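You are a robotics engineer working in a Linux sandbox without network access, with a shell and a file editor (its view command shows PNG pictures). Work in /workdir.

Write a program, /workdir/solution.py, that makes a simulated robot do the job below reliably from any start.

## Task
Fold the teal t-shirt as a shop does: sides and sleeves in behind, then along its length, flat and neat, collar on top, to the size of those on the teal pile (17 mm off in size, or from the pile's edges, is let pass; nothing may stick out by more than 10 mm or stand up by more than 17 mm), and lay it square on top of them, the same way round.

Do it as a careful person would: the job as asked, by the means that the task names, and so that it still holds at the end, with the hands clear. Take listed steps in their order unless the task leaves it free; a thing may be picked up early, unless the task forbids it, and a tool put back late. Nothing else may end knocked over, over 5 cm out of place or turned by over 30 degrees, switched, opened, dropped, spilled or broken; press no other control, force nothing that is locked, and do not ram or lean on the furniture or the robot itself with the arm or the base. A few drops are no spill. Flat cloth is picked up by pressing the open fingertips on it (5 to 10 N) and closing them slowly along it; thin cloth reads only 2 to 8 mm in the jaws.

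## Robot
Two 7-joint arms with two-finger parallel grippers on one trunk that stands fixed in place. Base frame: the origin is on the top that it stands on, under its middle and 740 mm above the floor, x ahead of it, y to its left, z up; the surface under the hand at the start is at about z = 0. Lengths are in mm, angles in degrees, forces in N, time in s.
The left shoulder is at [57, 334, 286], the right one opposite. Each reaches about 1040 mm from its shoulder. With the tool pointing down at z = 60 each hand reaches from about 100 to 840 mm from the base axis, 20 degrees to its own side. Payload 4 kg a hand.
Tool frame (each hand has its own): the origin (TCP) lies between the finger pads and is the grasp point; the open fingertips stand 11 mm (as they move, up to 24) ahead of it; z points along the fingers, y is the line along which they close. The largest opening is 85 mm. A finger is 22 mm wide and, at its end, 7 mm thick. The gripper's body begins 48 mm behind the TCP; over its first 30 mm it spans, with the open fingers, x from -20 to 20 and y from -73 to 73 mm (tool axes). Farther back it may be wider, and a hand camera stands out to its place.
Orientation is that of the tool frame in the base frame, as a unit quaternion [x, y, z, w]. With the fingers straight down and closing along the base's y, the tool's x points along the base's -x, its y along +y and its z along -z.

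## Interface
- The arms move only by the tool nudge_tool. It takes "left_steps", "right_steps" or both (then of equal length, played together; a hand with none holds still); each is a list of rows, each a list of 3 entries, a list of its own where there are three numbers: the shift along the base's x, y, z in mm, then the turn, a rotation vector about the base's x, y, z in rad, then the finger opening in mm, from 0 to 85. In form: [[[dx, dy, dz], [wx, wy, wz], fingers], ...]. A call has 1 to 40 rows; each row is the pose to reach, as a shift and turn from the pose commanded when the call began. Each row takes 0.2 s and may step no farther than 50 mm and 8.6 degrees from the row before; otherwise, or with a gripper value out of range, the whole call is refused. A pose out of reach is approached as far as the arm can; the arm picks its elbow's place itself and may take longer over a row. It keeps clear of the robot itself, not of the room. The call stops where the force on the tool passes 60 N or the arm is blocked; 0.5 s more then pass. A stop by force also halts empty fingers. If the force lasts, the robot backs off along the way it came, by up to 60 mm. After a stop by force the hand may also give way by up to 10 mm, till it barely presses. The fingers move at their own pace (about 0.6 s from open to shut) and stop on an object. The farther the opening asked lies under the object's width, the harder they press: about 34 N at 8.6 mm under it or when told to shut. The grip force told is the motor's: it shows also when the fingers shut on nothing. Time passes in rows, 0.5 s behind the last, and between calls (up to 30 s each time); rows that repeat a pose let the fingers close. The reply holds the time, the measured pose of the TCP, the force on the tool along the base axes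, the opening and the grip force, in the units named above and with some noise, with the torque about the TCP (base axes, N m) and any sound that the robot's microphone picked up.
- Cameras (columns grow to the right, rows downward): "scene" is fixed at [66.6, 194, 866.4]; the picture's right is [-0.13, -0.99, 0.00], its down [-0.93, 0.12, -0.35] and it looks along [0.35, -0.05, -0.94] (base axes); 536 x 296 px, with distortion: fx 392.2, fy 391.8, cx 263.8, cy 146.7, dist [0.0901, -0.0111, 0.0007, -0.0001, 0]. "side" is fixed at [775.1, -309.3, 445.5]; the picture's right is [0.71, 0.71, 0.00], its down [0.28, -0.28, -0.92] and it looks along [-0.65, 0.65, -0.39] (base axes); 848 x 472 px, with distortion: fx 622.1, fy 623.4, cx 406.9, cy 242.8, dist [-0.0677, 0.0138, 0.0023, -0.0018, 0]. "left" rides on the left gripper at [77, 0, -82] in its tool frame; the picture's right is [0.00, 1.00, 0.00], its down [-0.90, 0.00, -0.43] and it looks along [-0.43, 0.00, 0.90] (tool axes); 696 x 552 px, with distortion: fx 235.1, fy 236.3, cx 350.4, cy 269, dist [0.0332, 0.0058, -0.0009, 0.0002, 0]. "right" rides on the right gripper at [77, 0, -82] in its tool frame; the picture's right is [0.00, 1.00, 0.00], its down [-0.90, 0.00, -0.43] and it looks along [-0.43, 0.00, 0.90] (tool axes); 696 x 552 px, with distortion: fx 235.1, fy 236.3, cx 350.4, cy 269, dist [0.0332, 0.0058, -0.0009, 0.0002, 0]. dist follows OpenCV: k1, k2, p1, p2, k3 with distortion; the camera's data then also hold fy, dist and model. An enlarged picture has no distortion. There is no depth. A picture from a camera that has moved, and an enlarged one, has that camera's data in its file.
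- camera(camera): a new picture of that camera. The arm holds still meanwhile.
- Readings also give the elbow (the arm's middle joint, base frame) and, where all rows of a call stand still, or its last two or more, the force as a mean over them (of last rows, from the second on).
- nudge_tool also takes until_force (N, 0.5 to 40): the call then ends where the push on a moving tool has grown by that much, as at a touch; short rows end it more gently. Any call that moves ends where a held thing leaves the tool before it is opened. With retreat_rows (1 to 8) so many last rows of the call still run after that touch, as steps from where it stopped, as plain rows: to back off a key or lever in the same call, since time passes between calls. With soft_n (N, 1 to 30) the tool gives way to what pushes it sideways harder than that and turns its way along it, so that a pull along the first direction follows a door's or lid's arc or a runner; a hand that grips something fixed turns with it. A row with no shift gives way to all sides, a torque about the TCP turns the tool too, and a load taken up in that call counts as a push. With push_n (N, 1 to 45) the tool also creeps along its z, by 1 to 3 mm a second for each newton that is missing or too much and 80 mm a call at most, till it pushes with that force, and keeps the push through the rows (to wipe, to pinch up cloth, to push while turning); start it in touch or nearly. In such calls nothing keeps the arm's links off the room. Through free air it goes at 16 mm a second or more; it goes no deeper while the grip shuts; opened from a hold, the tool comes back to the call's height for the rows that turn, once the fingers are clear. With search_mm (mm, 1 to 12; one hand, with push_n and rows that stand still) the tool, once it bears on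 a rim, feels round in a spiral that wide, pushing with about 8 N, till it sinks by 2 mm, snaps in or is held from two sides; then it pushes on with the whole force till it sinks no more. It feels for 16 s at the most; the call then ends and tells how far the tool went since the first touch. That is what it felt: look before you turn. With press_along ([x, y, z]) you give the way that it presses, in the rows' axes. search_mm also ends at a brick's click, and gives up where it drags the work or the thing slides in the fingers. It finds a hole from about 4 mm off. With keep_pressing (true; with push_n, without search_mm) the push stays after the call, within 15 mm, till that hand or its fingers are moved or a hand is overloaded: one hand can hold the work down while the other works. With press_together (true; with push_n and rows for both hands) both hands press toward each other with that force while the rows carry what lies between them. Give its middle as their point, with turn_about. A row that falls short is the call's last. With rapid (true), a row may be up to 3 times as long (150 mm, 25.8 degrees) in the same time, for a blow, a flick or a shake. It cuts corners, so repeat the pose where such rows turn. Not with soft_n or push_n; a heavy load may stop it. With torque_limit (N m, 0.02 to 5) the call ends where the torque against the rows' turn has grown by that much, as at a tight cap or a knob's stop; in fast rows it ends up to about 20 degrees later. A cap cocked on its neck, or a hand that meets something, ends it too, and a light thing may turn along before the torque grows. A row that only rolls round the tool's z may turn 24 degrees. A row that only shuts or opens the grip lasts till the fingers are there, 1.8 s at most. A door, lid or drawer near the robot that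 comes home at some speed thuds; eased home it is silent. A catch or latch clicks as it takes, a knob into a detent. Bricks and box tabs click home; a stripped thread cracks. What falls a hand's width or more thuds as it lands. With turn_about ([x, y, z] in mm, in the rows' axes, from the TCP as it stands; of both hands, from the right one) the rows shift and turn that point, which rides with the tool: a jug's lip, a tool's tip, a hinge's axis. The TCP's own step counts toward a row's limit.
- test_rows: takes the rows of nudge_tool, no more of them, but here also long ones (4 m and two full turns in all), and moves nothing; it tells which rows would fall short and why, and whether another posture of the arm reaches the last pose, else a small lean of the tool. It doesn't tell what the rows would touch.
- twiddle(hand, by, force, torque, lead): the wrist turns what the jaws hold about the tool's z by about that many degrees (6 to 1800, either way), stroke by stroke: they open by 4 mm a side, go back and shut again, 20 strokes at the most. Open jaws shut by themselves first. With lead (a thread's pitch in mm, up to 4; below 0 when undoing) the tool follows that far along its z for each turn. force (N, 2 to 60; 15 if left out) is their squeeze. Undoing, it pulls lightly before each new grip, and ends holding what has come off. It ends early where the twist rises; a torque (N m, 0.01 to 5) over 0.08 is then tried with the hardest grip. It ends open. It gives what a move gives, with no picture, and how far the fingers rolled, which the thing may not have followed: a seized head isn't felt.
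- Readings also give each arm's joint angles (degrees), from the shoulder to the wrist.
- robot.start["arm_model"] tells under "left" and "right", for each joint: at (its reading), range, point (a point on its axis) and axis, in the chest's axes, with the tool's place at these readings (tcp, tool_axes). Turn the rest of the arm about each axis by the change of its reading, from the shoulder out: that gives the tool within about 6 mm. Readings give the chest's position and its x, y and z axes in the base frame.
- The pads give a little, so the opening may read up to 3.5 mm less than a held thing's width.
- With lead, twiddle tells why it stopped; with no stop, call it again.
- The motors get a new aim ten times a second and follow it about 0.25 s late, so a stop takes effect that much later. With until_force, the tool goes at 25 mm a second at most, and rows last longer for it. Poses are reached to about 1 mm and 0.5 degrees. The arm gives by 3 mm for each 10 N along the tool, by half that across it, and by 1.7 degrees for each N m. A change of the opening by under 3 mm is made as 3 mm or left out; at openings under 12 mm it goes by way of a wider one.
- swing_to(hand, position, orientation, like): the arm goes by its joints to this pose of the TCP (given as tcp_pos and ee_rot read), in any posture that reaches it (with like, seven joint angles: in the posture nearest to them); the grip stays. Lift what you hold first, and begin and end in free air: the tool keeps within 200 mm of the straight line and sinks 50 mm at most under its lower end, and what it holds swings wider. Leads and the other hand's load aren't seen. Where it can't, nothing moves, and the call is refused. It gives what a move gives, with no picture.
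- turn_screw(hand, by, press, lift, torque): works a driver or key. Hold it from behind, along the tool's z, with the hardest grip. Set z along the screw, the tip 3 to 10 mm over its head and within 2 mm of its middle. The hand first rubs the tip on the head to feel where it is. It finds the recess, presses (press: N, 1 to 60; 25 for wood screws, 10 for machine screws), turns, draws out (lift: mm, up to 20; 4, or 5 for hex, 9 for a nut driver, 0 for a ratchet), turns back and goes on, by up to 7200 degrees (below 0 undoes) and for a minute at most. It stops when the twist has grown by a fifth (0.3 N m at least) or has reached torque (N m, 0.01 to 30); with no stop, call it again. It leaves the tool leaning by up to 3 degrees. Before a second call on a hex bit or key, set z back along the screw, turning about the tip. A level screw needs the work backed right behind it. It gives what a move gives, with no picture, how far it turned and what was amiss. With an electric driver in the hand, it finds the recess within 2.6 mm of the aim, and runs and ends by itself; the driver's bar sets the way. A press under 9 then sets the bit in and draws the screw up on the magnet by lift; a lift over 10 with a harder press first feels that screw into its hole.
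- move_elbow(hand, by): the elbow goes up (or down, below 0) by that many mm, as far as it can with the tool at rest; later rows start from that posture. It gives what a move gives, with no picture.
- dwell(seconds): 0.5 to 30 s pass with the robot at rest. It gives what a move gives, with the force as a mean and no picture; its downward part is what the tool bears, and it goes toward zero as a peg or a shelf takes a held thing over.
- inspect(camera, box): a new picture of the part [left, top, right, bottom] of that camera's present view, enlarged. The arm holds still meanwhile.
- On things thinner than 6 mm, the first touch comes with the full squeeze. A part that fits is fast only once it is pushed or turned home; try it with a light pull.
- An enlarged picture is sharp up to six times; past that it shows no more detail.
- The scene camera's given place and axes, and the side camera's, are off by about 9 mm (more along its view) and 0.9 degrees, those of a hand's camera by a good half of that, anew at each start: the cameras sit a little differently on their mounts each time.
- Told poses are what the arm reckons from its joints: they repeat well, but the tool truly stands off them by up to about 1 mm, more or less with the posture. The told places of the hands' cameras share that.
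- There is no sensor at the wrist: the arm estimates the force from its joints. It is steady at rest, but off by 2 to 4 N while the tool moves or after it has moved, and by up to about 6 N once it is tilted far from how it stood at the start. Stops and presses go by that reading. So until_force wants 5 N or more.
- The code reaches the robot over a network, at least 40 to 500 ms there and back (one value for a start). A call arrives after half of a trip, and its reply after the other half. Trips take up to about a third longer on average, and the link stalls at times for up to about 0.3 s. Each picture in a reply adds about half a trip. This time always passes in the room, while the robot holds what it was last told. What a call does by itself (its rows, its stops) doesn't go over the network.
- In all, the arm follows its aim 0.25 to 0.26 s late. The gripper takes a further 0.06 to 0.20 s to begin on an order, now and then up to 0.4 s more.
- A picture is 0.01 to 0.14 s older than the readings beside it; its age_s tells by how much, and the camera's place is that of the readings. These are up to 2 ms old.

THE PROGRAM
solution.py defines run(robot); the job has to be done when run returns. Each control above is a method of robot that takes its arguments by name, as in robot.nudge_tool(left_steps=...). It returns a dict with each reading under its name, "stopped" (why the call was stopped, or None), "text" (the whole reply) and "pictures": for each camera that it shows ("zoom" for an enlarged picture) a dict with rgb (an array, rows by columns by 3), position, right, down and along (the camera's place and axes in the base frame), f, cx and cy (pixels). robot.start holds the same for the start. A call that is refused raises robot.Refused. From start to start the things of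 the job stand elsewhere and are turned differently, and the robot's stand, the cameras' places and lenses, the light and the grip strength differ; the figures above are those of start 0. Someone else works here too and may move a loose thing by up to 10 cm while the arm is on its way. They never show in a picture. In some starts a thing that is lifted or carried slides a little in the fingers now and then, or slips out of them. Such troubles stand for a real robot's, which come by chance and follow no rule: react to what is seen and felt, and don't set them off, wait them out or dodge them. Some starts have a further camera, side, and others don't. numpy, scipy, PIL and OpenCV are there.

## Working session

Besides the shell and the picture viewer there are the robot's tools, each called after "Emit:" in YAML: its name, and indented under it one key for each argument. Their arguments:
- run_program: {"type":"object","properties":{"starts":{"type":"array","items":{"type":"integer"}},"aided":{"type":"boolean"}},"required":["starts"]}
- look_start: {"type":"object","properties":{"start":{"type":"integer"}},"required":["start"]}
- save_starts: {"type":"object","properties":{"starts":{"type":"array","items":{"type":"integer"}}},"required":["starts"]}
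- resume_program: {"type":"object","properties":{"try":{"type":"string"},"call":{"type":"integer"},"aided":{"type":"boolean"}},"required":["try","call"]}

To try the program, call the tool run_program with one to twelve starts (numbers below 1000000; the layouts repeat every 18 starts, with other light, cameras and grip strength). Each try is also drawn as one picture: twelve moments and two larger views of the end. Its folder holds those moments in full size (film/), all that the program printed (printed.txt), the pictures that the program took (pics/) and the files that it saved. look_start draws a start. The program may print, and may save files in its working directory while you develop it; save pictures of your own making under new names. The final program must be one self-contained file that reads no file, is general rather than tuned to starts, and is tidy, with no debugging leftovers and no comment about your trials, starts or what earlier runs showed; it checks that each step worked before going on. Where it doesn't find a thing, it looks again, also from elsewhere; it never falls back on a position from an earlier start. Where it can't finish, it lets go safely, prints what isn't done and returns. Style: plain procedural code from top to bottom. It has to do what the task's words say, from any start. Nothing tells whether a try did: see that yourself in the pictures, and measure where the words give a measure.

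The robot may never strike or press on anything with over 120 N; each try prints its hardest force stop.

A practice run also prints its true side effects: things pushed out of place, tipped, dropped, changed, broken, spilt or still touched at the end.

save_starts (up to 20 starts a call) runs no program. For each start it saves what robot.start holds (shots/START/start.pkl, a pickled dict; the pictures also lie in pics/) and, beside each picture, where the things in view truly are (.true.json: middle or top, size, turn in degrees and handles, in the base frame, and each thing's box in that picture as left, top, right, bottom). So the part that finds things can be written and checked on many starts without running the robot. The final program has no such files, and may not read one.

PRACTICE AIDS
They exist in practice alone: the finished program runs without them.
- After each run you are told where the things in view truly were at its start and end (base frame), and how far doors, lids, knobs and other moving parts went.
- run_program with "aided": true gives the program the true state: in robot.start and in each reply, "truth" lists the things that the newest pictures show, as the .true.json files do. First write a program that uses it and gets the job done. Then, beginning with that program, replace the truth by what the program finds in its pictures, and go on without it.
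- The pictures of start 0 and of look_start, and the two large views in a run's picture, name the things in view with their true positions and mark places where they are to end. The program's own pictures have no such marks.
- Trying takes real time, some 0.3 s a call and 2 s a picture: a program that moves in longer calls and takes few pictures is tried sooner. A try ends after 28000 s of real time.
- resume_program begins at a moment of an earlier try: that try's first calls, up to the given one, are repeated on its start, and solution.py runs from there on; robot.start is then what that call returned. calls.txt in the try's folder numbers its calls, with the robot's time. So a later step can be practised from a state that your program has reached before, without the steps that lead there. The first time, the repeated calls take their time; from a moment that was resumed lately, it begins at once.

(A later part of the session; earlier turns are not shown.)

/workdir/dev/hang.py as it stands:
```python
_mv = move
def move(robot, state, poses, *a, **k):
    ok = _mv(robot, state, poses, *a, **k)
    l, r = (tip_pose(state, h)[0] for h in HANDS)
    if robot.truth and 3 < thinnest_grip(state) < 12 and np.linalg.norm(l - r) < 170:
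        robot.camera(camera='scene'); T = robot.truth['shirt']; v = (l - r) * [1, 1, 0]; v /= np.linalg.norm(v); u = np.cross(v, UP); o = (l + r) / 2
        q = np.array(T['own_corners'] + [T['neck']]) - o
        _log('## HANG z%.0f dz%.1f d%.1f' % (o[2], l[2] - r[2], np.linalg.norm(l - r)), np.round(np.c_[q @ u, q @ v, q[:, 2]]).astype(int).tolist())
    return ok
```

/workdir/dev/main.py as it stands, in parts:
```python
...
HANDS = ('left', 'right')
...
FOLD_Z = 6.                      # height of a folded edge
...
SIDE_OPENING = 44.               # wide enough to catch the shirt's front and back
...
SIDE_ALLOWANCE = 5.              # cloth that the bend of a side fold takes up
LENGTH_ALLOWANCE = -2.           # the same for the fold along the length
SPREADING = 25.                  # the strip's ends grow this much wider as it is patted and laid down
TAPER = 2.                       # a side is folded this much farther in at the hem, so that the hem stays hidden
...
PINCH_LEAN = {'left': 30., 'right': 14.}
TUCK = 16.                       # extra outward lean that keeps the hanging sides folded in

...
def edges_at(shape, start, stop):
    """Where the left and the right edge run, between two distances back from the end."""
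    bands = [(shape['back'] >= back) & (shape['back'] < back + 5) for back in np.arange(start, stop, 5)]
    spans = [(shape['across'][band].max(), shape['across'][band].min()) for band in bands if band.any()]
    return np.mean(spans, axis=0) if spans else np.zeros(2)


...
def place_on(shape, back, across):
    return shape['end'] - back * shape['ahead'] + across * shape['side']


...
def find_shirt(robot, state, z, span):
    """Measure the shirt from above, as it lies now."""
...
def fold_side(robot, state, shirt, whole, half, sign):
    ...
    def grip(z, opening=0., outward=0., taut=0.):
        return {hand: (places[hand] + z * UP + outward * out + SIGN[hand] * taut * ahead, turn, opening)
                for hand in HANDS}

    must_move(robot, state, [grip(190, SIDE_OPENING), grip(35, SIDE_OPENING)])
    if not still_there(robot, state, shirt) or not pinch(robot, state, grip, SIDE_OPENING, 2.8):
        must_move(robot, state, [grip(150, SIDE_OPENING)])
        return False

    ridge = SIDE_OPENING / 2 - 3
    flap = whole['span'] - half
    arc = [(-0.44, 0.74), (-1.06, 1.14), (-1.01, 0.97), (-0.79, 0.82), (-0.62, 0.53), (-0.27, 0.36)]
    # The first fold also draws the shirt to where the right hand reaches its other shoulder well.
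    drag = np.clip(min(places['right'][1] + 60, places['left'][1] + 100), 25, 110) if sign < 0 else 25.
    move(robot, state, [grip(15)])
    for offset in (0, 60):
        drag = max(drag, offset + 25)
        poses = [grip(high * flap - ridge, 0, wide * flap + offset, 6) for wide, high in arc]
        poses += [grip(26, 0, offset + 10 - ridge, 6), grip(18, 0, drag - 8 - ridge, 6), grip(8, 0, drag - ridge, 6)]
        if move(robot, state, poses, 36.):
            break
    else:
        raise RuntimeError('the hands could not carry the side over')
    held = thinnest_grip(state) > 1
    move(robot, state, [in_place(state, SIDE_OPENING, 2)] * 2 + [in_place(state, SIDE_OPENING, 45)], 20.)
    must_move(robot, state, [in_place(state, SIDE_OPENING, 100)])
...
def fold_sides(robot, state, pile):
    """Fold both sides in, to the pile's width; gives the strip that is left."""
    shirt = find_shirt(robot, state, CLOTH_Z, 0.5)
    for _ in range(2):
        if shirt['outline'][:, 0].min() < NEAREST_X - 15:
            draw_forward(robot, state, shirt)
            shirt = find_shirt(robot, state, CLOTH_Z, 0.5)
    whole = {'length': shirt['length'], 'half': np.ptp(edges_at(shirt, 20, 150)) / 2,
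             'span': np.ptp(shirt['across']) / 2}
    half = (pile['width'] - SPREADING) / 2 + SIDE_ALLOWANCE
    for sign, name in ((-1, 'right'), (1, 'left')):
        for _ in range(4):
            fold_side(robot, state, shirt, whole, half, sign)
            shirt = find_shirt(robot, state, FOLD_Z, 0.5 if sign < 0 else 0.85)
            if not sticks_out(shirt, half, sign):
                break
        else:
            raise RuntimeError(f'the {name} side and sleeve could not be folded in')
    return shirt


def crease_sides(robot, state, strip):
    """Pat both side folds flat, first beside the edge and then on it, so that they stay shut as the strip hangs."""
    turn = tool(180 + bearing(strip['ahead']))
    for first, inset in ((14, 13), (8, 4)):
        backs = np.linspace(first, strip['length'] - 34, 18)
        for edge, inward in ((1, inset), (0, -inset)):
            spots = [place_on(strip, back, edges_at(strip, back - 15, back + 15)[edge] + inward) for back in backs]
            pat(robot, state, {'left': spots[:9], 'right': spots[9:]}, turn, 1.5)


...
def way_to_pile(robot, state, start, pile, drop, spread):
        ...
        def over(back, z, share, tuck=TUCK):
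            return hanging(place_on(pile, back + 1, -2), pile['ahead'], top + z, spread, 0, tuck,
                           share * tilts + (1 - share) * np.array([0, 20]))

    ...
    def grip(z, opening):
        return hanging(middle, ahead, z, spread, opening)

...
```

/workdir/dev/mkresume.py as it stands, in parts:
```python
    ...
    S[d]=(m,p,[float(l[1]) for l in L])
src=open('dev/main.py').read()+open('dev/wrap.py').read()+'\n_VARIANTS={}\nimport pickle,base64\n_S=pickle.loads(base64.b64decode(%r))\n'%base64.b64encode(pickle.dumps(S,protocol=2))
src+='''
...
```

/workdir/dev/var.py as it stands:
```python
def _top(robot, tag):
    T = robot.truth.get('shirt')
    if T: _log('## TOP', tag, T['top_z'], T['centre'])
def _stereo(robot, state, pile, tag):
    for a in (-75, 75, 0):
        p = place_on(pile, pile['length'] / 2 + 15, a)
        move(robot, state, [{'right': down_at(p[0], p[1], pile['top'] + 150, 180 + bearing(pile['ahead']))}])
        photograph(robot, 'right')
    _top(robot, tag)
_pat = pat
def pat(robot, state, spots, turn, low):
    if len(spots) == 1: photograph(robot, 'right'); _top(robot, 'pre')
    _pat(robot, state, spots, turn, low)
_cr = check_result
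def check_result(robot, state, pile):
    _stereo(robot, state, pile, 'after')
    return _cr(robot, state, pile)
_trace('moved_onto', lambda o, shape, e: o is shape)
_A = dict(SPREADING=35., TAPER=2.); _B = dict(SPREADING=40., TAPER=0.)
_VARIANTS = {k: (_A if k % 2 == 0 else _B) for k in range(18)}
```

```bash
cd /workdir; cp dev/main.py dev/main021.py; sed -i 's/^LENGTH_ALLOWANCE = -2\. /LENGTH_ALLOWANCE = 2.  /' dev/main021.py
python3 - <<'E'
s=open('dev/main.py').read()
s=s.replace("""    flap = whole['span'] - half
""","""    flap = whole['span'] - half
    if sign > 0:
        flap = min(flap, (2 * half - SIDE_ALLOWANCE + LIFT_EXCESS) / 1.14)
""")
s=s.replace("""            raise RuntimeError(f'the {name} side and sleeve could not be folded in')
    return shirt
""","""            raise RuntimeError(f'the {name} side and sleeve could not be folded in')
        if sign < 0 and PRECREASE:
            crease_sides(robot, state, shirt, [-1], [(14, 8)])
            shirt = find_shirt(robot, state, FOLD_Z, 0.5)
    return shirt
""")
s=s.replace("def crease_sides(robot, state, strip):","def crease_sides(robot, state, strip, signs=(-1, 1), passes=((14, 13), (8, 4))):")
s=s.replace("""    for first, inset in ((14, 13), (8, 4)):
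""","""    for first, inset in passes:
""")
s=s.replace("""        for edge, inward in ((1, inset), (0, -inset)):
            spots = [place_on(strip, back, edges_at(strip, back - 15, back + 15)[edge] + inward) for back in backs]
""","""        for sign in signs:
            edges = [edges_at(strip, back - 15, back + 15)[int(sign < 0)] for back in backs]
            spots = [place_on(strip, back, edge - sign * inset) for back, edge in zip(backs, edges)]
""")
s=s.replace("TUCK = 16. ","LIFT_EXCESS = 100.\nPRECREASE = False\nLAY_BACK = 1.\nTUCK = 16. ")
s=s.replace("place_on(pile, back + 1, -2)","place_on(pile, back + LAY_BACK, -1)")
open('dev/main.py','w').write(s)
s=open('dev/var.py').read()
s=s[:s.index('_A = dict')]
s+="""_W = [dict(LIFT_EXCESS=12.), dict(LIFT_EXCESS=12., PRECREASE=True), dict(PRECREASE=True)]
_VARIANTS = {k: dict(_W[k % 3], SPREADING=35., TAPER=2., LAY_BACK=3., LENGTH_ALLOWANCE=(-7., -12.)[k % 2]) for k in range(18)}
"""
open('dev/var.py','w').write(s)
E
cat dev/widths.py; diff dev/main.py dev/main021.py; cat dev/main.py dev/wrap.py dev/var.py dev/hang.py > solution.py; python3 -c "import ast;ast.parse(open('solution.py').read())"
```

```text
import sys,re,glob,numpy as np
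for run in sys.argv[1:]:
    R=[]
    for d in sorted(glob.glob('runs/%s_start*'%run)):
        L=[l for l in open(d+'/log.txt') if l.startswith('## find_shirt')][-3:]
        r=[]
        for l in L:
            m=re.search(r"'widths', \[(.*?)\], 'print', ([-\d.]+)",l); r+=[float(x) for x in m[1].split(',')]+[float(m[2])]
        R.append(r); print(d[-4:],*['%4.0f'%x+(' |' if i%4==3 else '') for i,x in enumerate(r)])
    print('mean',*['%4.0f'%x+(' |' if i%4==3 else '') for i,x in enumerate(np.mean(R,0))]); print('sd  ',*['%4.1f'%x+(' |' if i%4==3 else '') for i,x in enumerate(np.std(R,0))])
25c25
< LENGTH_ALLOWANCE = -2.           # the same for the fold along the length
---
> LENGTH_ALLOWANCE = 2.            # the same for the fold along the length
30,32d29
< LIFT_EXCESS = 100.
< PRECREASE = False
< LAY_BACK = 1.
476,477d472
<     if sign > 0:
<         flap = min(flap, (2 * half - SIDE_ALLOWANCE + LIFT_EXCESS) / 1.14)
521,523d515
<         if sign < 0 and PRECREASE:
<             crease_sides(robot, state, shirt, [-1], [(14, 8)])
<             shirt = find_shirt(robot, state, FOLD_Z, 0.5)
527c519
< def crease_sides(robot, state, strip, signs=(-1, 1), passes=((14, 13), (8, 4))):
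---
> def crease_sides(robot, state, strip):
530c522
<     for first, inset in passes:
---
>     for first, inset in ((14, 13), (8, 4)):
532,534c524,525
<         for sign in signs:
<             edges = [edges_at(strip, back - 15, back + 15)[int(sign < 0)] for back in backs]
<             spots = [place_on(strip, back, edge - sign * inset) for back, edge in zip(backs, edges)]
---
>         for edge, inward in ((1, inset), (0, -inset)):
>             spots = [place_on(strip, back, edges_at(strip, back - 15, back + 15)[edge] + inward) for back in backs]
558c549
<             return hanging(place_on(pile, back + LAY_BACK, -1), pile['ahead'], top + z, spread, 0, tuck,
---
>             return hanging(place_on(pile, back + 1, -2), pile['ahead'], top + z, spread, 0, tuck,
```

Emit:
run_program:
  starts: [2898,2899,2900,2901,2902,2903,2904,2905,2906,2907,2908,2909]
  aided: true

```text
start 2898: the program ran to its end; ended at 275 s after 107 calls; force stops 0; side effects: none; picture: runs/023_start2898/film.png
truly, at the start (base frame, mm): teal t-shirt middle [371.0, 119.0, 2.0], its own corners (two of the hem, then the upper outer ends) [[597.0, -55.0, 2.0], [608.0, 278.0, 2.0], [264.0, 375.0, 3.0], [248.0, -129.0, 3.0]], the middle of its top edge [168.0, 126.0, 2.0], 100% lying open; folded teal t-shirt middle [419.0, -300.0, 31.0], turned 110.0 degrees; folded teal t-shirt middle [406.0, -299.0, 10.0], turned 107.0 degrees
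truly, at the end (base frame, mm): teal t-shirt middle [430.0, -298.0, 53.0], its own corners (two of the hem, then the upper outer ends) [[330.0, -351.0, 47.0], [333.0, -334.0, 55.0], [426.0, -371.0, 57.0], [380.0, -283.0, 50.0]], the middle of its top edge [327.0, -325.0, 62.0], 26% lying open; folded teal t-shirt middle [419.0, -300.0, 31.0], turned 110.0 degrees; folded teal t-shirt middle [406.0, -299.0, 10.0], turned 107.0 degrees
The shirt is folded and lies square on the pile.

start 2899: the program ran to its end; ended at 280 s after 120 calls; force stops 0; side effects: none; picture: runs/023_start2899/film.png
truly, at the start (base frame, mm): teal t-shirt middle [301.0, 131.0, 2.0], its own corners (two of the hem, then the upper outer ends) [[541.0, -24.0, 2.0], [524.0, 308.0, 2.0], [174.0, 377.0, 3.0], [199.0, -127.0, 3.0]], the middle of its top edge [98.0, 120.0, 2.0], 100% lying open; folded teal t-shirt middle [351.0, -311.0, 31.0], turned 80.0 degrees; folded teal t-shirt middle [343.0, -297.0, 10.0], turned 77.0 degrees
truly, at the end (base frame, mm): teal t-shirt middle [363.0, -317.0, 53.0], its own corners (two of the hem, then the upper outer ends) [[249.0, -307.0, 53.0], [256.0, -272.0, 56.0], [335.0, -331.0, 59.0], [333.0, -368.0, 65.0]], the middle of its top edge [260.0, -291.0, 58.0], 25% lying open; folded teal t-shirt middle [351.0, -311.0, 31.0], turned 80.0 degrees; folded teal t-shirt middle [343.0, -297.0, 10.0], turned 77.0 degrees
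The shirt is folded and lies square on the pile.

start 2900: the program ran to its end; ended at 301 s after 120 calls; force stops 0; side effects: none; picture: runs/023_start2900/film.png
truly, at the start (base frame, mm): teal t-shirt middle [339.0, 79.0, 2.0], its own corners (two of the hem, then the upper outer ends) [[542.0, -121.0, 2.0], [593.0, 208.0, 2.0], [265.0, 346.0, 3.0], [187.0, -153.0, 3.0]], the middle of its top edge [138.0, 110.0, 2.0], 100% lying open; folded teal t-shirt middle [336.0, -401.0, 31.0], turned 86.0 degrees; folded teal t-shirt middle [326.0, -388.0, 10.0], turned 84.0 degrees
truly, at the end (base frame, mm): teal t-shirt middle [344.0, -401.0, 53.0], its own corners (two of the hem, then the upper outer ends) [[226.0, -432.0, 55.0], [242.0, -381.0, 63.0], [298.0, -456.0, 56.0], [288.0, -393.0, 59.0]], the middle of its top edge [239.0, -375.0, 66.0], 27% lying open; folded teal t-shirt middle [336.0, -401.0, 31.0], turned 86.0 degrees; folded teal t-shirt middle [326.0, -388.0, 10.0], turned 84.0 degrees
The shirt is folded and lies square on the pile.

start 2901: the program ran to its end; ended at 255 s after 107 calls; force stops 0; side effects: none; picture: runs/023_start2901/film.png
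truly, at the start (base frame, mm): teal t-shirt middle [387.0, 34.0, 2.0], its own corners (two of the hem, then the upper outer ends) [[614.0, -139.0, 2.0], [623.0, 194.0, 2.0], [279.0, 289.0, 3.0], [266.0, -215.0, 3.0]], the middle of its top edge [184.0, 39.0, 2.0], 100% lying open; folded teal t-shirt middle [342.0, -345.0, 31.0], turned 117.0 degrees; folded teal t-shirt middle [330.0, -340.0, 10.0], turned 115.0 degrees
truly, at the end (base frame, mm): teal t-shirt middle [354.0, -341.0, 53.0], its own corners (two of the hem, then the upper outer ends) [[251.0, -390.0, 56.0], [233.0, -370.0, 53.0], [350.0, -367.0, 60.0], [355.0, -381.0, 58.0]], the middle of its top edge [262.0, -385.0, 63.0], 26% lying open; folded teal t-shirt middle [342.0, -345.0, 31.0], turned 117.0 degrees; folded teal t-shirt middle [330.0, -340.0, 10.0], turned 115.0 degrees
The shirt is folded and lies square on the pile.

start 2902: the program ran to its end; ended at 299 s after 120 calls; force stops 0; side effects: none; picture: runs/023_start2902/film.png
truly, at the start (base frame, mm): teal t-shirt middle [322.0, 59.0, 2.0], its own corners (two of the hem, then the upper outer ends) [[537.0, -128.0, 2.0], [568.0, 203.0, 2.0], [232.0, 321.0, 3.0], [184.0, -181.0, 3.0]], the middle of its top edge [120.0, 79.0, 2.0], 100% lying open; folded teal t-shirt middle [312.0, -357.0, 31.0], turned 65.0 degrees; folded teal t-shirt middle [308.0, -351.0, 10.0], turned 62.0 degrees
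truly, at the end (base frame, mm): teal t-shirt middle [318.0, -364.0, 53.0], its own corners (two of the hem, then the upper outer ends) [[226.0, -316.0, 53.0], [231.0, -292.0, 46.0], [269.0, -408.0, 53.0], [292.0, -340.0, 60.0]], the middle of its top edge [220.0, -321.0, 56.0], 25% lying open; folded teal t-shirt middle [312.0, -357.0, 31.0], turned 65.0 degrees; folded teal t-shirt middle [308.0, -351.0, 10.0], turned 62.0 degrees
The shirt is folded and lies square on the pile.

start 2903: the program ran to its end; ended at 294 s after 120 calls; force stops 0; side effects: none; picture: runs/023_start2903/film.png
truly, at the start (base frame, mm): teal t-shirt middle [324.0, 143.0, 2.0], its own corners (two of the hem, then the upper outer ends) [[560.0, -17.0, 2.0], [550.0, 316.0, 2.0], [202.0, 391.0, 3.0], [219.0, -113.0, 2.0]], the middle of its top edge [121.0, 136.0, 2.0], 100% lying open; folded teal t-shirt middle [417.0, -292.0, 31.0], turned 85.0 degrees; folded teal t-shirt middle [408.0, -279.0, 10.0], turned 82.0 degrees
truly, at the end (base frame, mm): teal t-shirt middle [429.0, -291.0, 51.0], its own corners (two of the hem, then the upper outer ends) [[293.0, -358.0, 54.0], [318.0, -245.0, 55.0], [366.0, -336.0, 48.0], [399.0, -269.0, 50.0]], the middle of its top edge [332.0, -275.0, 55.0], 30% lying open; folded teal t-shirt middle [417.0, -292.0, 31.0], turned 85.0 degrees; folded teal t-shirt middle [408.0, -279.0, 10.0], turned 82.0 degrees
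Not done as asked: the shirt lies on the pile, but its width is +25 mm off the pile's

start 2904: the program ran to its end; ended at 290 s after 116 calls; force stops 0; side effects: none; picture: runs/023_start2904/film.png
truly, at the start (base frame, mm): teal t-shirt middle [320.0, 54.0, 2.0], its own corners (two of the hem, then the upper outer ends) [[568.0, -87.0, 2.0], [533.0, 244.0, 2.0], [179.0, 293.0, 3.0], [235.0, -208.0, 2.0]], the middle of its top edge [118.0, 33.0, 2.0], 100% lying open; folded teal t-shirt middle [312.0, -365.0, 31.0], turned 117.0 degrees; folded teal t-shirt middle [300.0, -360.0, 10.0], turned 114.0 degrees
truly, at the end (base frame, mm): teal t-shirt middle [322.0, -364.0, 53.0], its own corners (two of the hem, then the upper outer ends) [[239.0, -411.0, 47.0], [219.0, -390.0, 49.0], [300.0, -434.0, 60.0], [267.0, -360.0, 52.0]], the middle of its top edge [227.0, -407.0, 57.0], 27% lying open; folded teal t-shirt middle [312.0, -365.0, 31.0], turned 117.0 degrees; folded teal t-shirt middle [300.0, -360.0, 10.0], turned 114.0 degrees
The shirt is folded and lies square on the pile.

start 2905: the program ran to its end; ended at 295 s after 114 calls; force stops 0; side effects: none; picture: runs/023_start2905/film.png
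truly, at the start (base frame, mm): teal t-shirt middle [352.0, 103.0, 2.0], its own corners (two of the hem, then the upper outer ends) [[584.0, -63.0, 2.0], [583.0, 270.0, 2.0], [236.0, 354.0, 3.0], [238.0, -150.0, 3.0]], the middle of its top edge [149.0, 102.0, 2.0], 100% lying open; folded teal t-shirt middle [321.0, -362.0, 31.0], turned 61.0 degrees; folded teal t-shirt middle [318.0, -355.0, 10.0], turned 58.0 degrees
truly, at the end (base frame, mm): teal t-shirt middle [328.0, -367.0, 53.0], its own corners (two of the hem, then the upper outer ends) [[232.0, -310.0, 57.0], [233.0, -294.0, 55.0], [303.0, -370.0, 58.0], [296.0, -381.0, 58.0]], the middle of its top edge [239.0, -319.0, 65.0], 26% lying open; folded teal t-shirt middle [321.0, -362.0, 31.0], turned 61.0 degrees; folded teal t-shirt middle [318.0, -355.0, 10.0], turned 58.0 degrees
The shirt is folded and lies square on the pile.

start 2906: the program ran to its end; ended at 316 s after 120 calls; force stops 0; side effects: none; picture: runs/023_start2906/film.png
truly, at the start (base frame, mm): teal t-shirt middle [342.0, 27.0, 2.0], its own corners (two of the hem, then the upper outer ends) [[579.0, -131.0, 2.0], [567.0, 202.0, 2.0], [218.0, 275.0, 3.0], [235.0, -226.0, 4.0]], the middle of its top edge [139.0, 19.0, 2.0], 100% lying open; folded teal t-shirt middle [312.0, -354.0, 31.0], turned 76.0 degrees; folded teal t-shirt middle [304.0, -342.0, 10.0], turned 74.0 degrees
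truly, at the end (base frame, mm): teal t-shirt middle [321.0, -358.0, 53.0], its own corners (two of the hem, then the upper outer ends) [[225.0, -358.0, 55.0], [220.0, -312.0, 53.0], [263.0, -403.0, 65.0], [304.0, -368.0, 60.0]], the middle of its top edge [218.0, -318.0, 60.0], 28% lying open; folded teal t-shirt middle [312.0, -354.0, 31.0], turned 76.0 degrees; folded teal t-shirt middle [304.0, -342.0, 10.0], turned 74.0 degrees
The shirt is folded and lies square on the pile.

start 2907: the program ran to its end; ended at 267 s after 113 calls; force stops 0; side effects: none; picture: runs/023_start2907/film.png
truly, at the start (base frame, mm): teal t-shirt middle [299.0, 94.0, 2.0], its own corners (two of the hem, then the upper outer ends) [[538.0, -62.0, 2.0], [522.0, 271.0, 2.0], [173.0, 340.0, 3.0], [196.0, -164.0, 3.0]], the middle of its top edge [96.0, 84.0, 2.0], 100% lying open; folded teal t-shirt middle [338.0, -391.0, 31.0], turned 95.0 degrees; folded teal t-shirt middle [325.0, -388.0, 10.0], turned 93.0 degrees
truly, at the end (base frame, mm): teal t-shirt middle [349.0, -393.0, 54.0], its own corners (two of the hem, then the upper outer ends) [[244.0, -408.0, 49.0], [231.0, -391.0, 53.0], [333.0, -407.0, 61.0], [332.0, -419.0, 57.0]], the middle of its top edge [249.0, -396.0, 65.0], 25% lying open; folded teal t-shirt middle [338.0, -391.0, 31.0], turned 95.0 degrees; folded teal t-shirt middle [325.0, -388.0, 10.0], turned 93.0 degrees
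The shirt is folded and lies square on the pile.

start 2908: the program ran to its end; ended at 317 s after 120 calls; force stops 0; side effects: none; picture: runs/023_start2908/film.png
truly, at the start (base frame, mm): teal t-shirt middle [301.0, 79.0, 2.0], its own corners (two of the hem, then the upper outer ends) [[515.0, -109.0, 2.0], [547.0, 223.0, 2.0], [211.0, 342.0, 3.0], [162.0, -161.0, 3.0]], the middle of its top edge [99.0, 99.0, 2.0], 100% lying open; folded teal t-shirt middle [317.0, -398.0, 31.0], turned 102.0 degrees; folded teal t-shirt middle [303.0, -398.0, 10.0], turned 99.0 degrees
truly, at the end (base frame, mm): teal t-shirt middle [326.0, -398.0, 54.0], its own corners (two of the hem, then the upper outer ends) [[228.0, -418.0, 49.0], [210.0, -394.0, 51.0], [297.0, -423.0, 61.0], [325.0, -457.0, 66.0]], the middle of its top edge [219.0, -409.0, 55.0], 26% lying open; folded teal t-shirt middle [317.0, -398.0, 31.0], turned 102.0 degrees; folded teal t-shirt middle [303.0, -398.0, 10.0], turned 99.0 degrees
The shirt is folded and lies square on the pile.

start 2909: the program ran to its end; ended at 280 s after 114 calls; force stops 0; side effects: none; picture: runs/023_start2909/film.png
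truly, at the start (base frame, mm): teal t-shirt middle [370.0, 97.0, 2.0], its own corners (two of the hem, then the upper outer ends) [[611.0, -56.0, 2.0], [591.0, 276.0, 2.0], [241.0, 342.0, 3.0], [270.0, -162.0, 3.0]], the middle of its top edge [167.0, 85.0, 2.0], 100% lying open; folded teal t-shirt middle [342.0, -350.0, 31.0], turned 94.0 degrees; folded teal t-shirt middle [329.0, -344.0, 10.0], turned 91.0 degrees
truly, at the end (base frame, mm): teal t-shirt middle [362.0, -352.0, 52.0], its own corners (two of the hem, then the upper outer ends) [[241.0, -409.0, 54.0], [240.0, -324.0, 62.0], [340.0, -403.0, 58.0], [342.0, -414.0, 63.0]], the middle of its top edge [262.0, -345.0, 54.0], 30% lying open; folded teal t-shirt middle [342.0, -350.0, 31.0], turned 94.0 degrees; folded teal t-shirt middle [329.0, -344.0, 10.0], turned 91.0 degrees
Not done as asked: the shirt lies on the pile, but its right edge is +18 mm from the pile's; its width is +23 mm off the pile's
```

```bash
cd /workdir; python3 - <<'E'
s=open('dev/widths.py').read()
s=s.replace("[-3:]","; L=([L[-4]]+L[-2:]) if 'PRECREASE' in open(d+'/log.txt').readline() else L[-3:]")
open('dev/widths.py','w').write(s)
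E
python3 dev/widths.py 023; python3 dev/extent.py 023; for d in runs/023_start*; do head -1 $d/log.txt | cut -c1-60 | tr '\n' ' '; grep -h "TOP" $d/log.txt | awk '{printf "%s ", $4}'; echo; done; python3 dev/final_view.py /tmp/f023.png 023
```

```text
2898  236  242  265  -42 |  165  166  170    6 |  173  170  175    6 |
2899  237  242  272  -41 |  165  164  165    3 |  171  168  168    3 |
2900  227  239  263  -42 |  181  176  172    8 |  187  177  178    7 |
2901  240  242  275  -42 |  159  161  163    1 |  167  164  169    1 |
2902  238  243  268  -40 |  158  161  163    2 |  162  165  170   -1 |
2903  237  242  272  -42 |  190  173  168   19 |  200  178  175   20 |
2904  241  244  272  -43 |  163  168  173    6 |  172  174  180    7 |
2905  240  242  262  -41 |  163  162  163   -3 |  166  164  167   -2 |
2906  240  243  272  -40 |  174  175  174    9 |  181  179  177   10 |
2907  242  244  269  -41 |  161  162  165    4 |  173  168  169    5 |
2908  239  244  271  -40 |  157  162  165    5 |  162  163  168    2 |
2909  241  242  268  -41 |  189  184  182   14 |  196  187  187   13 |
mean  238  242  269  -41 |  169  168  169    6 |  176  171  174    6 |
sd    3.7  1.3  3.8  0.8 | 11.4  7.4  5.7  5.5 | 12.2  7.2  5.8  5.8 |
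  2898   117  -117  -105    90  -100   234   190   173   182   190     1    -5
  2899   120  -113  -100    89   -90   233   180   168   174   179    -2    -0
  2900   115  -120  -111   103   -96   235   198   176   189   194     6     5
  2901   114  -116  -111    89   -94   230   182   165   172   181     1    -2
  2902   113  -121  -106    87   -98   234   185   168   175   185    -2    -6
  2903   119  -124  -108   105  -105   243   211   178   199   202     0     4
  2904   118  -119  -101    92  -105   238   197   175   188   191    -5    -4
  2905   109  -121  -116    91   -91   229   182   164   172   182    -0     1
  2906   117  -127  -109   101   -95   244   196   178   189   193     3     5
  2907   114  -118  -112    89   -94   232   183   167   176   181     3    -3
  2908   116  -120  -107    92   -92   236   184   165   175   181    -1     1
  2909   122  -110  -100    98  -111   233   209   185   203   192    -1     3
        fold  tips  neck  left right     L     W    wF    wM    wS    cF    cS
   023   116  -119  -107    94   -98   235   191   172   183   187     0    -0
    sd   3.5   4.3   4.7   6.0   6.3   4.4  10.2   6.3  10.2   6.8   2.8   3.7
layout 0 {'LIFT_EXCESS': 12.0, 'SPREADING': 35.0, 'TAPER': 2 75.0 70.0 
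layout 1 {'LIFT_EXCESS': 12.0, 'PRECREASE': True, 'SPREADING 80.0 75.0 
layout 2 {'PRECREASE': True, 'SPREADING': 35.0, 'TAPER': 2.0 78.0 70.0 
layout 3 {'LIFT_EXCESS': 12.0, 'SPREADING': 35.0, 'TAPER': 2 78.0 75.0 
layout 4 {'LIFT_EXCESS': 12.0, 'PRECREASE': True, 'SPREADING 80.0 71.0 
layout 5 {'PRECREASE': True, 'SPREADING': 35.0, 'TAPER': 2.0 79.0 73.0 
layout 6 {'LIFT_EXCESS': 12.0, 'SPREADING': 35.0, 'TAPER': 2 83.0 70.0 
layout 7 {'LIFT_EXCESS': 12.0, 'PRECREASE': True, 'SPREADING 80.0 74.0 
layout 8 {'PRECREASE': True, 'SPREADING': 35.0, 'TAPER': 2.0 76.0 71.0 
layout 9 {'LIFT_EXCESS': 12.0, 'SPREADING': 35.0, 'TAPER': 2 80.0 74.0 
layout 10 {'LIFT_EXCESS': 12.0, 'PRECREASE': True, 'SPREADIN 84.0 75.0 
layout 11 {'PRECREASE': True, 'SPREADING': 35.0, 'TAPER': 2. 86.0 77.0 
```

View /tmp/f023.png

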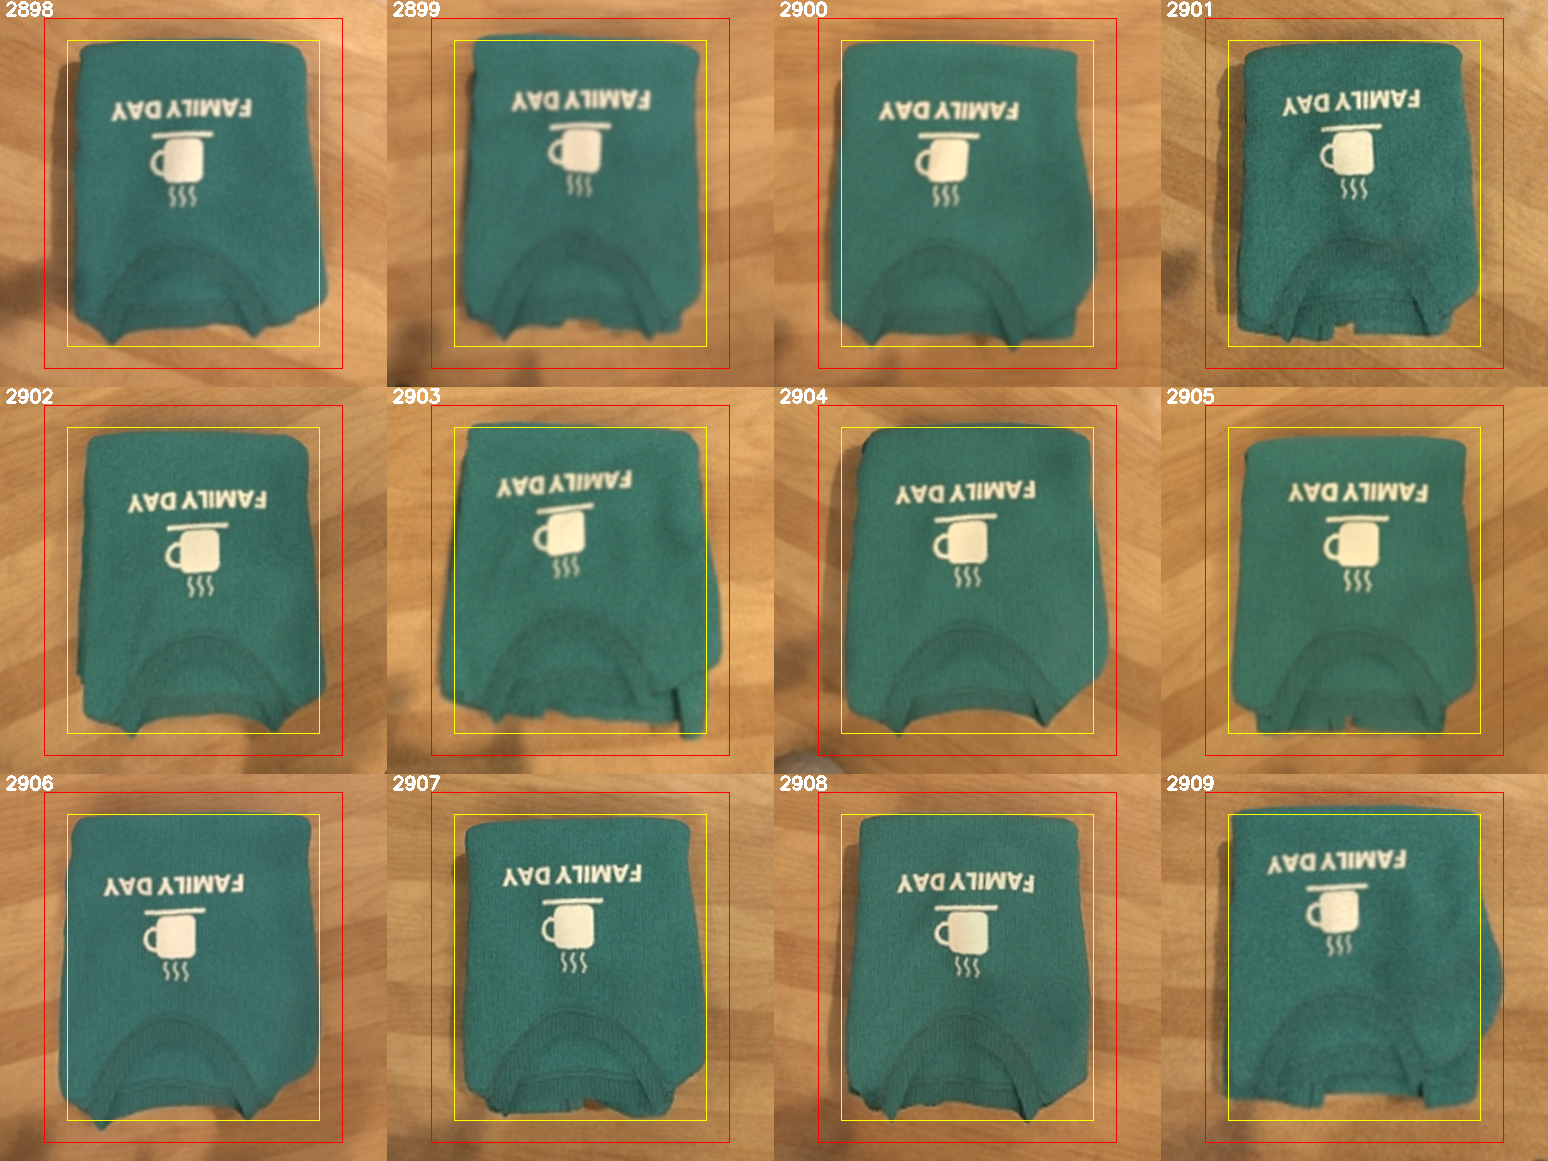

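```bash
cd /workdir; cat dev/hmap2.py | head -50; time python3 dev/hmap2.py /tmp/h023.png 023 ' -4,-3,-2' 2898 2899 2901 2902 2904 2905 2907 2908; grep -h "check_result" runs/023_start*/log.txt | cut -c1-260
```

```text
import os,sys,glob,json,pickle; sys.path.insert(0,'dev')
from vis import *
from main import camera_pose
# usage: out run idxlist(comma sets;) starts
out=sys.argv[1]; run=sys.argv[2]; sets=[[int(i) for i in t.split(',')] for t in sys.argv[3].split(':')]; rows=[]
res=1.; g=np.arange(140,-140,-res); U,V=np.meshgrid(g,g,indexing='ij')
for s in sys.argv[4:]:
    T=[t for f in glob.glob('shots/%d/pics/*.true.json'%(int(s)%18)) for t in json.load(open(f))['things']]
    pile=max([t for t in T if t['name'].startswith('folded')],key=lambda t:t['centre'][2])
    b=np.radians(pile['yaw']-90); u=np.array([np.cos(b),np.sin(b),0]); v=np.array([-np.sin(b),np.cos(b),0]); c=np.array(pile['centre'])*[1,1,0]
    mounts=pickle.load(open('runs/%s_start%s/state.pkl'%(run,s),'rb'))[0]
    fs=sorted(glob.glob('runs/%s_start%s/pics/*_right.png'%(run,s))); ims=[]
    for idx in sets:
        ps=[load(fs[i]) for i in idx]
        for p in ps:
            pl,ax=camera_pose(p,mounts['right']); p['position']=pl; p['right'],p['down'],p['along']=ax.T
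        zs=np.arange(36,92,1.); cost=[]
        for z in zs:
            P=c+U[...,None]*u+V[...,None]*v+[0,0,z]; I=[]
            for p in ps:
                uv=project(p,P).astype(np.float32); im=cv2.remap(p['rgb'].astype(np.float32).sum(2),uv[...,0],uv[...,1],cv2.INTER_LINEAR)
                im=np.log(im+10); im=cv2.GaussianBlur(im,(0,0),.7)-cv2.GaussianBlur(im,(0,0),2.5); im/=np.sqrt(cv2.GaussianBlur(im*im,(0,0),4))+1e-4; I.append(im)
            cost.append(cv2.GaussianBlur(I[0]*I[2]+I[1]*I[2]+.5*I[0]*I[1],(0,0),6))
        cost=np.array(cost); H=zs[cost.argmax(0)]; conf=cost.max(0)
        im=cv2.applyColorMap(np.clip((H-42)/42*255,0,255).astype(np.uint8),cv2.COLORMAP_TURBO); im[conf<.25]=0
        px=lambda a,b:(int((140-b)/res),int((140-a)/res))
        uv=project(ps[2],c+U[...,None]*u+V[...,None]*v+[0,0,56]).astype(np.float32); ph=cv2.remap(ps[2]['rgb'],uv[...,0],uv[...,1],cv2.INTER_CUBIC)[:,:,::-1]
        ph=np.clip(ph*1.5,0,255).astype(np.uint8).copy()
        for q in (im,ph): cv2.rectangle(q,px(114.5,94.5),px(-114.5,-94.5),(255,255,255),1)
        for a in range(-80,101,36):
            for b in (-76,-38,0,38,76):
                x,y=px(a,b); cv2.putText(im,'%d'%H[y,x],(x-8,y+4),0,.38,(0,0,0),1)
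        cv2.putText(ph,s,(5,15),0,.6,(255,255,255),2); ims+=[ph,im]
    rows.append(np.vstack(ims))
cv2.imwrite(out,np.hstack(rows))
## check_result ([], 'END', [[-101, -17, 47], [-92, -3, 55], [-18, -69, 57], [-31, 29, 50], [-95, 8, 62]], [[-76, -99, 55], [105, -80, 54], [111, 81, 52], [-92, 89, 53]], 70.0, 2072)
## check_result ([], 'END', [[-101, -14, 53], [-100, 22, 56], [-12, -22, 59], [-8, -59, 65], [-93, 4, 58]], [[102, -86, 62], [111, 79, 53], [-92, 85, 52], [-103, -75, 42]], 75.0, 2125)
## check_result ([], 'END', [[-108, -39, 55], [-95, 13, 63], [-34, -58, 56], [-48, 5, 59], [-99, 19, 66]], [[104, -84, 55], [109, 90, 52], [-87, 101, 49], [-103, -79, 54]], 70.0, 2244)
## check_result ([], 'END', [[-102, 1, 56], [-108, 27, 53], [-3, -23, 60], [-5, -38, 58], [-89, 1, 63]], [[-103, -71, 41], [108, -76, 59], [104, 83, 47], [-100, 89, 43]], 75.0, 1996)
## check_result ([], 'END', [[-95, 1, 53], [-101, 25, 46], [-17, -64, 53], [-25, 7, 60], [-99, -6, 56]], [[99, -83, 62], [107, 76, 55], [-97, 82, 52], [-81, -101, 46]], 71.0, 2228)
## check_result (["its width is +25 mm off the pile's"], 'END', [[-118, -77, 54], [-103, 38, 55], [-47, -48, 48], [-20, 21, 50], [-86, 10, 55]], [[110, -81, 54], [116, 81, 53], [-90, 109, 35], [-113, -94, 44]], 73.0, 2135)
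## check_result ([], 'END', [[-86, -8, 47], [-94, 20, 49], [-42, -56, 60], [-38, 25, 52], [-95, 1, 57]], [[-71, -103, 41], [109, -80, 55], [101, 82, 48], [-91, 90, 61]], 70.0, 2168)
## check_result ([], 'END', [[-103, 2, 57], [-110, 17, 55], [-12, -16, 58], [-13, -29, 58], [-93, -2, 65]], [[101, -83, 58], [99, 82, 49], [-111, 72, 51], [-114, -67, 51]], 74.0, 2217)
## check_result ([], 'END', [[-83, -25, 55], [-99, 18, 53], [-36, -59, 65], [-4, -16, 60], [-100, 12, 60]], [[107, -90, 55], [110, 83, 52], [-93, 97, 51], [-76, -94, 43]], 71.0, 2201)
## check_result ([], 'END', [[-95, -9, 49], [-107, 9, 53], [-6, -16, 61], [-8, -27, 57], [-89, 3, 65]], [[-107, -66, 46], [103, -82, 57], [105, 84, 54], [-106, 71, 39]], 74.0, 2011)
## check_result ([], 'END', [[-91, -1, 49], [-104, 26, 51], [-25, -20, 61], [-4, -59, 66], [-98, 10, 55]], [[-83, -88, 52], [107, -78, 56], [110, 80, 53], [-96, 92, 45]], 75.0, 2192)
## check_result (["its right edge is +18 mm from the pile's", "its width is +23 mm off the pile's"], 'END', [[-105, -52, 54], [-100, 33, 62], [-6, -53, 58], [-4, -64, 63], [-79, 11, 54]], [[-100, -93, 41], [113, -91, 58], [112, 91, 49], [-96, 98, 52]], 77.0, 2
real	0m29.070s
user	0m28.257s
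sys	0m0.996s
```

View /tmp/h023.png

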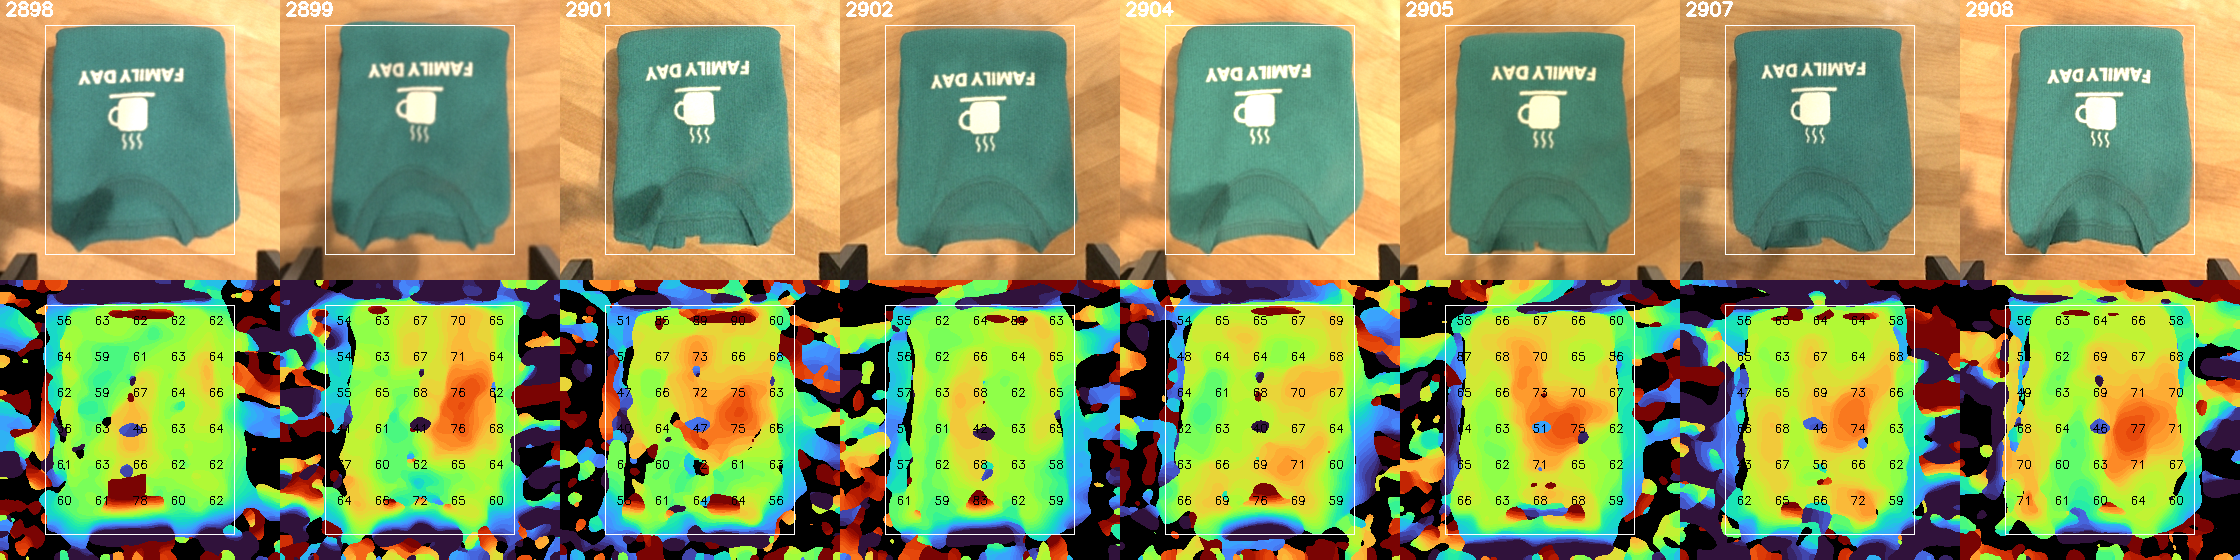

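```bash
cd /workdir; python3 - <<'E'
s=open('dev/main.py').read()
old=s[s.index("    ridge = SIDE_OPENING / 2 - 3\n"):s.index("    # The first fold also draws")]
new='''    def swung(wide, high, offset):
        pose = {}
        for hand in HANDS:
            slack = (flaps['right'] - flaps['left']) ** 2 * (wide ** 2 + high ** 2) / (4 * whole['length'])
            pose[hand] = grip(high * flaps[hand] - ridge, 0, wide * flaps[hand] + offset, 6 - slack)[hand]
        return pose

    ridge = SIDE_OPENING / 2 - 3
    flaps = {hand: whole['span'] - half for hand in HANDS}
    if sign > 0:
        flaps = {hand: min(flaps[hand], (2 * half - SIDE_ALLOWANCE + LIFT_EXCESS[hand]) / 1.14) for hand in HANDS}
    arc = [(-0.44, 0.74), (-1.06, 1.14), (-1.01, 0.97), (-0.79, 0.82), (-0.62, 0.53), (-0.27, 0.36)]
'''
s=s.replace(old,new)
s=s.replace("poses = [grip(high * flap - ridge, 0, wide * flap + offset, 6) for wide, high in arc]","poses = [swung(wide, high, offset) for wide, high in arc]")
s=s.replace("LIFT_EXCESS = 100.","LIFT_EXCESS = {'left': 100., 'right': 100.}")
open('dev/main.py','w').write(s)
s=open('dev/var.py').read()
s=s[:s.index('_W = [')]
s+="""_W = [dict(LIFT_EXCESS={'left': -5., 'right': 100.}), dict(LIFT_EXCESS={'left': 18., 'right': 18.})]
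_VARIANTS = {k: dict(_W[k % 2], PRECREASE=True, SPREADING=28., TAPER=1.5, LAY_BACK=3., LENGTH_ALLOWANCE=-6.) for k in range(18)}
"""
open('dev/var.py','w').write(s)
E
sed -n 458,505p dev/main.py; cat dev/main.py dev/wrap.py dev/var.py dev/hang.py > solution.py; python3 -c "import ast;ast.parse(open('solution.py').read())"
```

```text
def fold_side(robot, state, shirt, whole, half, sign):
    """Fold one side and its sleeve in behind; sign is 1 for the robot's left and -1 for its right."""
    places = side_pinches(shirt, whole, half, sign)
    ahead, out = shirt['ahead'], sign * shirt['side']
    turn = tool(180 + bearing(ahead))

    def grip(z, opening=0., outward=0., taut=0.):
        return {hand: (places[hand] + z * UP + outward * out + SIGN[hand] * taut * ahead, turn, opening)
                for hand in HANDS}

    must_move(robot, state, [grip(190, SIDE_OPENING), grip(35, SIDE_OPENING)])
    if not still_there(robot, state, shirt) or not pinch(robot, state, grip, SIDE_OPENING, 2.8):
        must_move(robot, state, [grip(150, SIDE_OPENING)])
        return False

    def swung(wide, high, offset):
        pose = {}
        for hand in HANDS:
            slack = (flaps['right'] - flaps['left']) ** 2 * (wide ** 2 + high ** 2) / (4 * whole['length'])
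            pose[hand] = grip(high * flaps[hand] - ridge, 0, wide * flaps[hand] + offset, 6 - slack)[hand]
        return pose

    ridge = SIDE_OPENING / 2 - 3
    flaps = {hand: whole['span'] - half for hand in HANDS}
    if sign > 0:
        flaps = {hand: min(flaps[hand], (2 * half - SIDE_ALLOWANCE + LIFT_EXCESS[hand]) / 1.14) for hand in HANDS}
    arc = [(-0.44, 0.74), (-1.06, 1.14), (-1.01, 0.97), (-0.79, 0.82), (-0.62, 0.53), (-0.27, 0.36)]
    # The first fold also draws the shirt to where the right hand reaches its other shoulder well.
    drag = np.clip(min(places['right'][1] + 60, places['left'][1] + 100), 25, 110) if sign < 0 else 25.
    move(robot, state, [grip(15)])
    for offset in (0, 60):
        drag = max(drag, offset + 25)
        poses = [swung(wide, high, offset) for wide, high in arc]
        poses += [grip(26, 0, offset + 10 - ridge, 6), grip(18, 0, drag - 8 - ridge, 6), grip(8, 0, drag - ridge, 6)]
        if move(robot, state, poses, 36.):
            break
    else:
        raise RuntimeError('the hands could not carry the side over')
    held = thinnest_grip(state) > 1
    move(robot, state, [in_place(state, SIDE_OPENING, 2)] * 2 + [in_place(state, SIDE_OPENING, 45)], 20.)
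    must_move(robot, state, [in_place(state, SIDE_OPENING, 100)])
    state['shirt_place'] = state['shirt_place'] + (drag - 30) * out
    return held


def sticks_out(shirt, half, sign):
    """Whether cloth lies well beyond a side's fold line, judged from the print in the chest's middle."""
```

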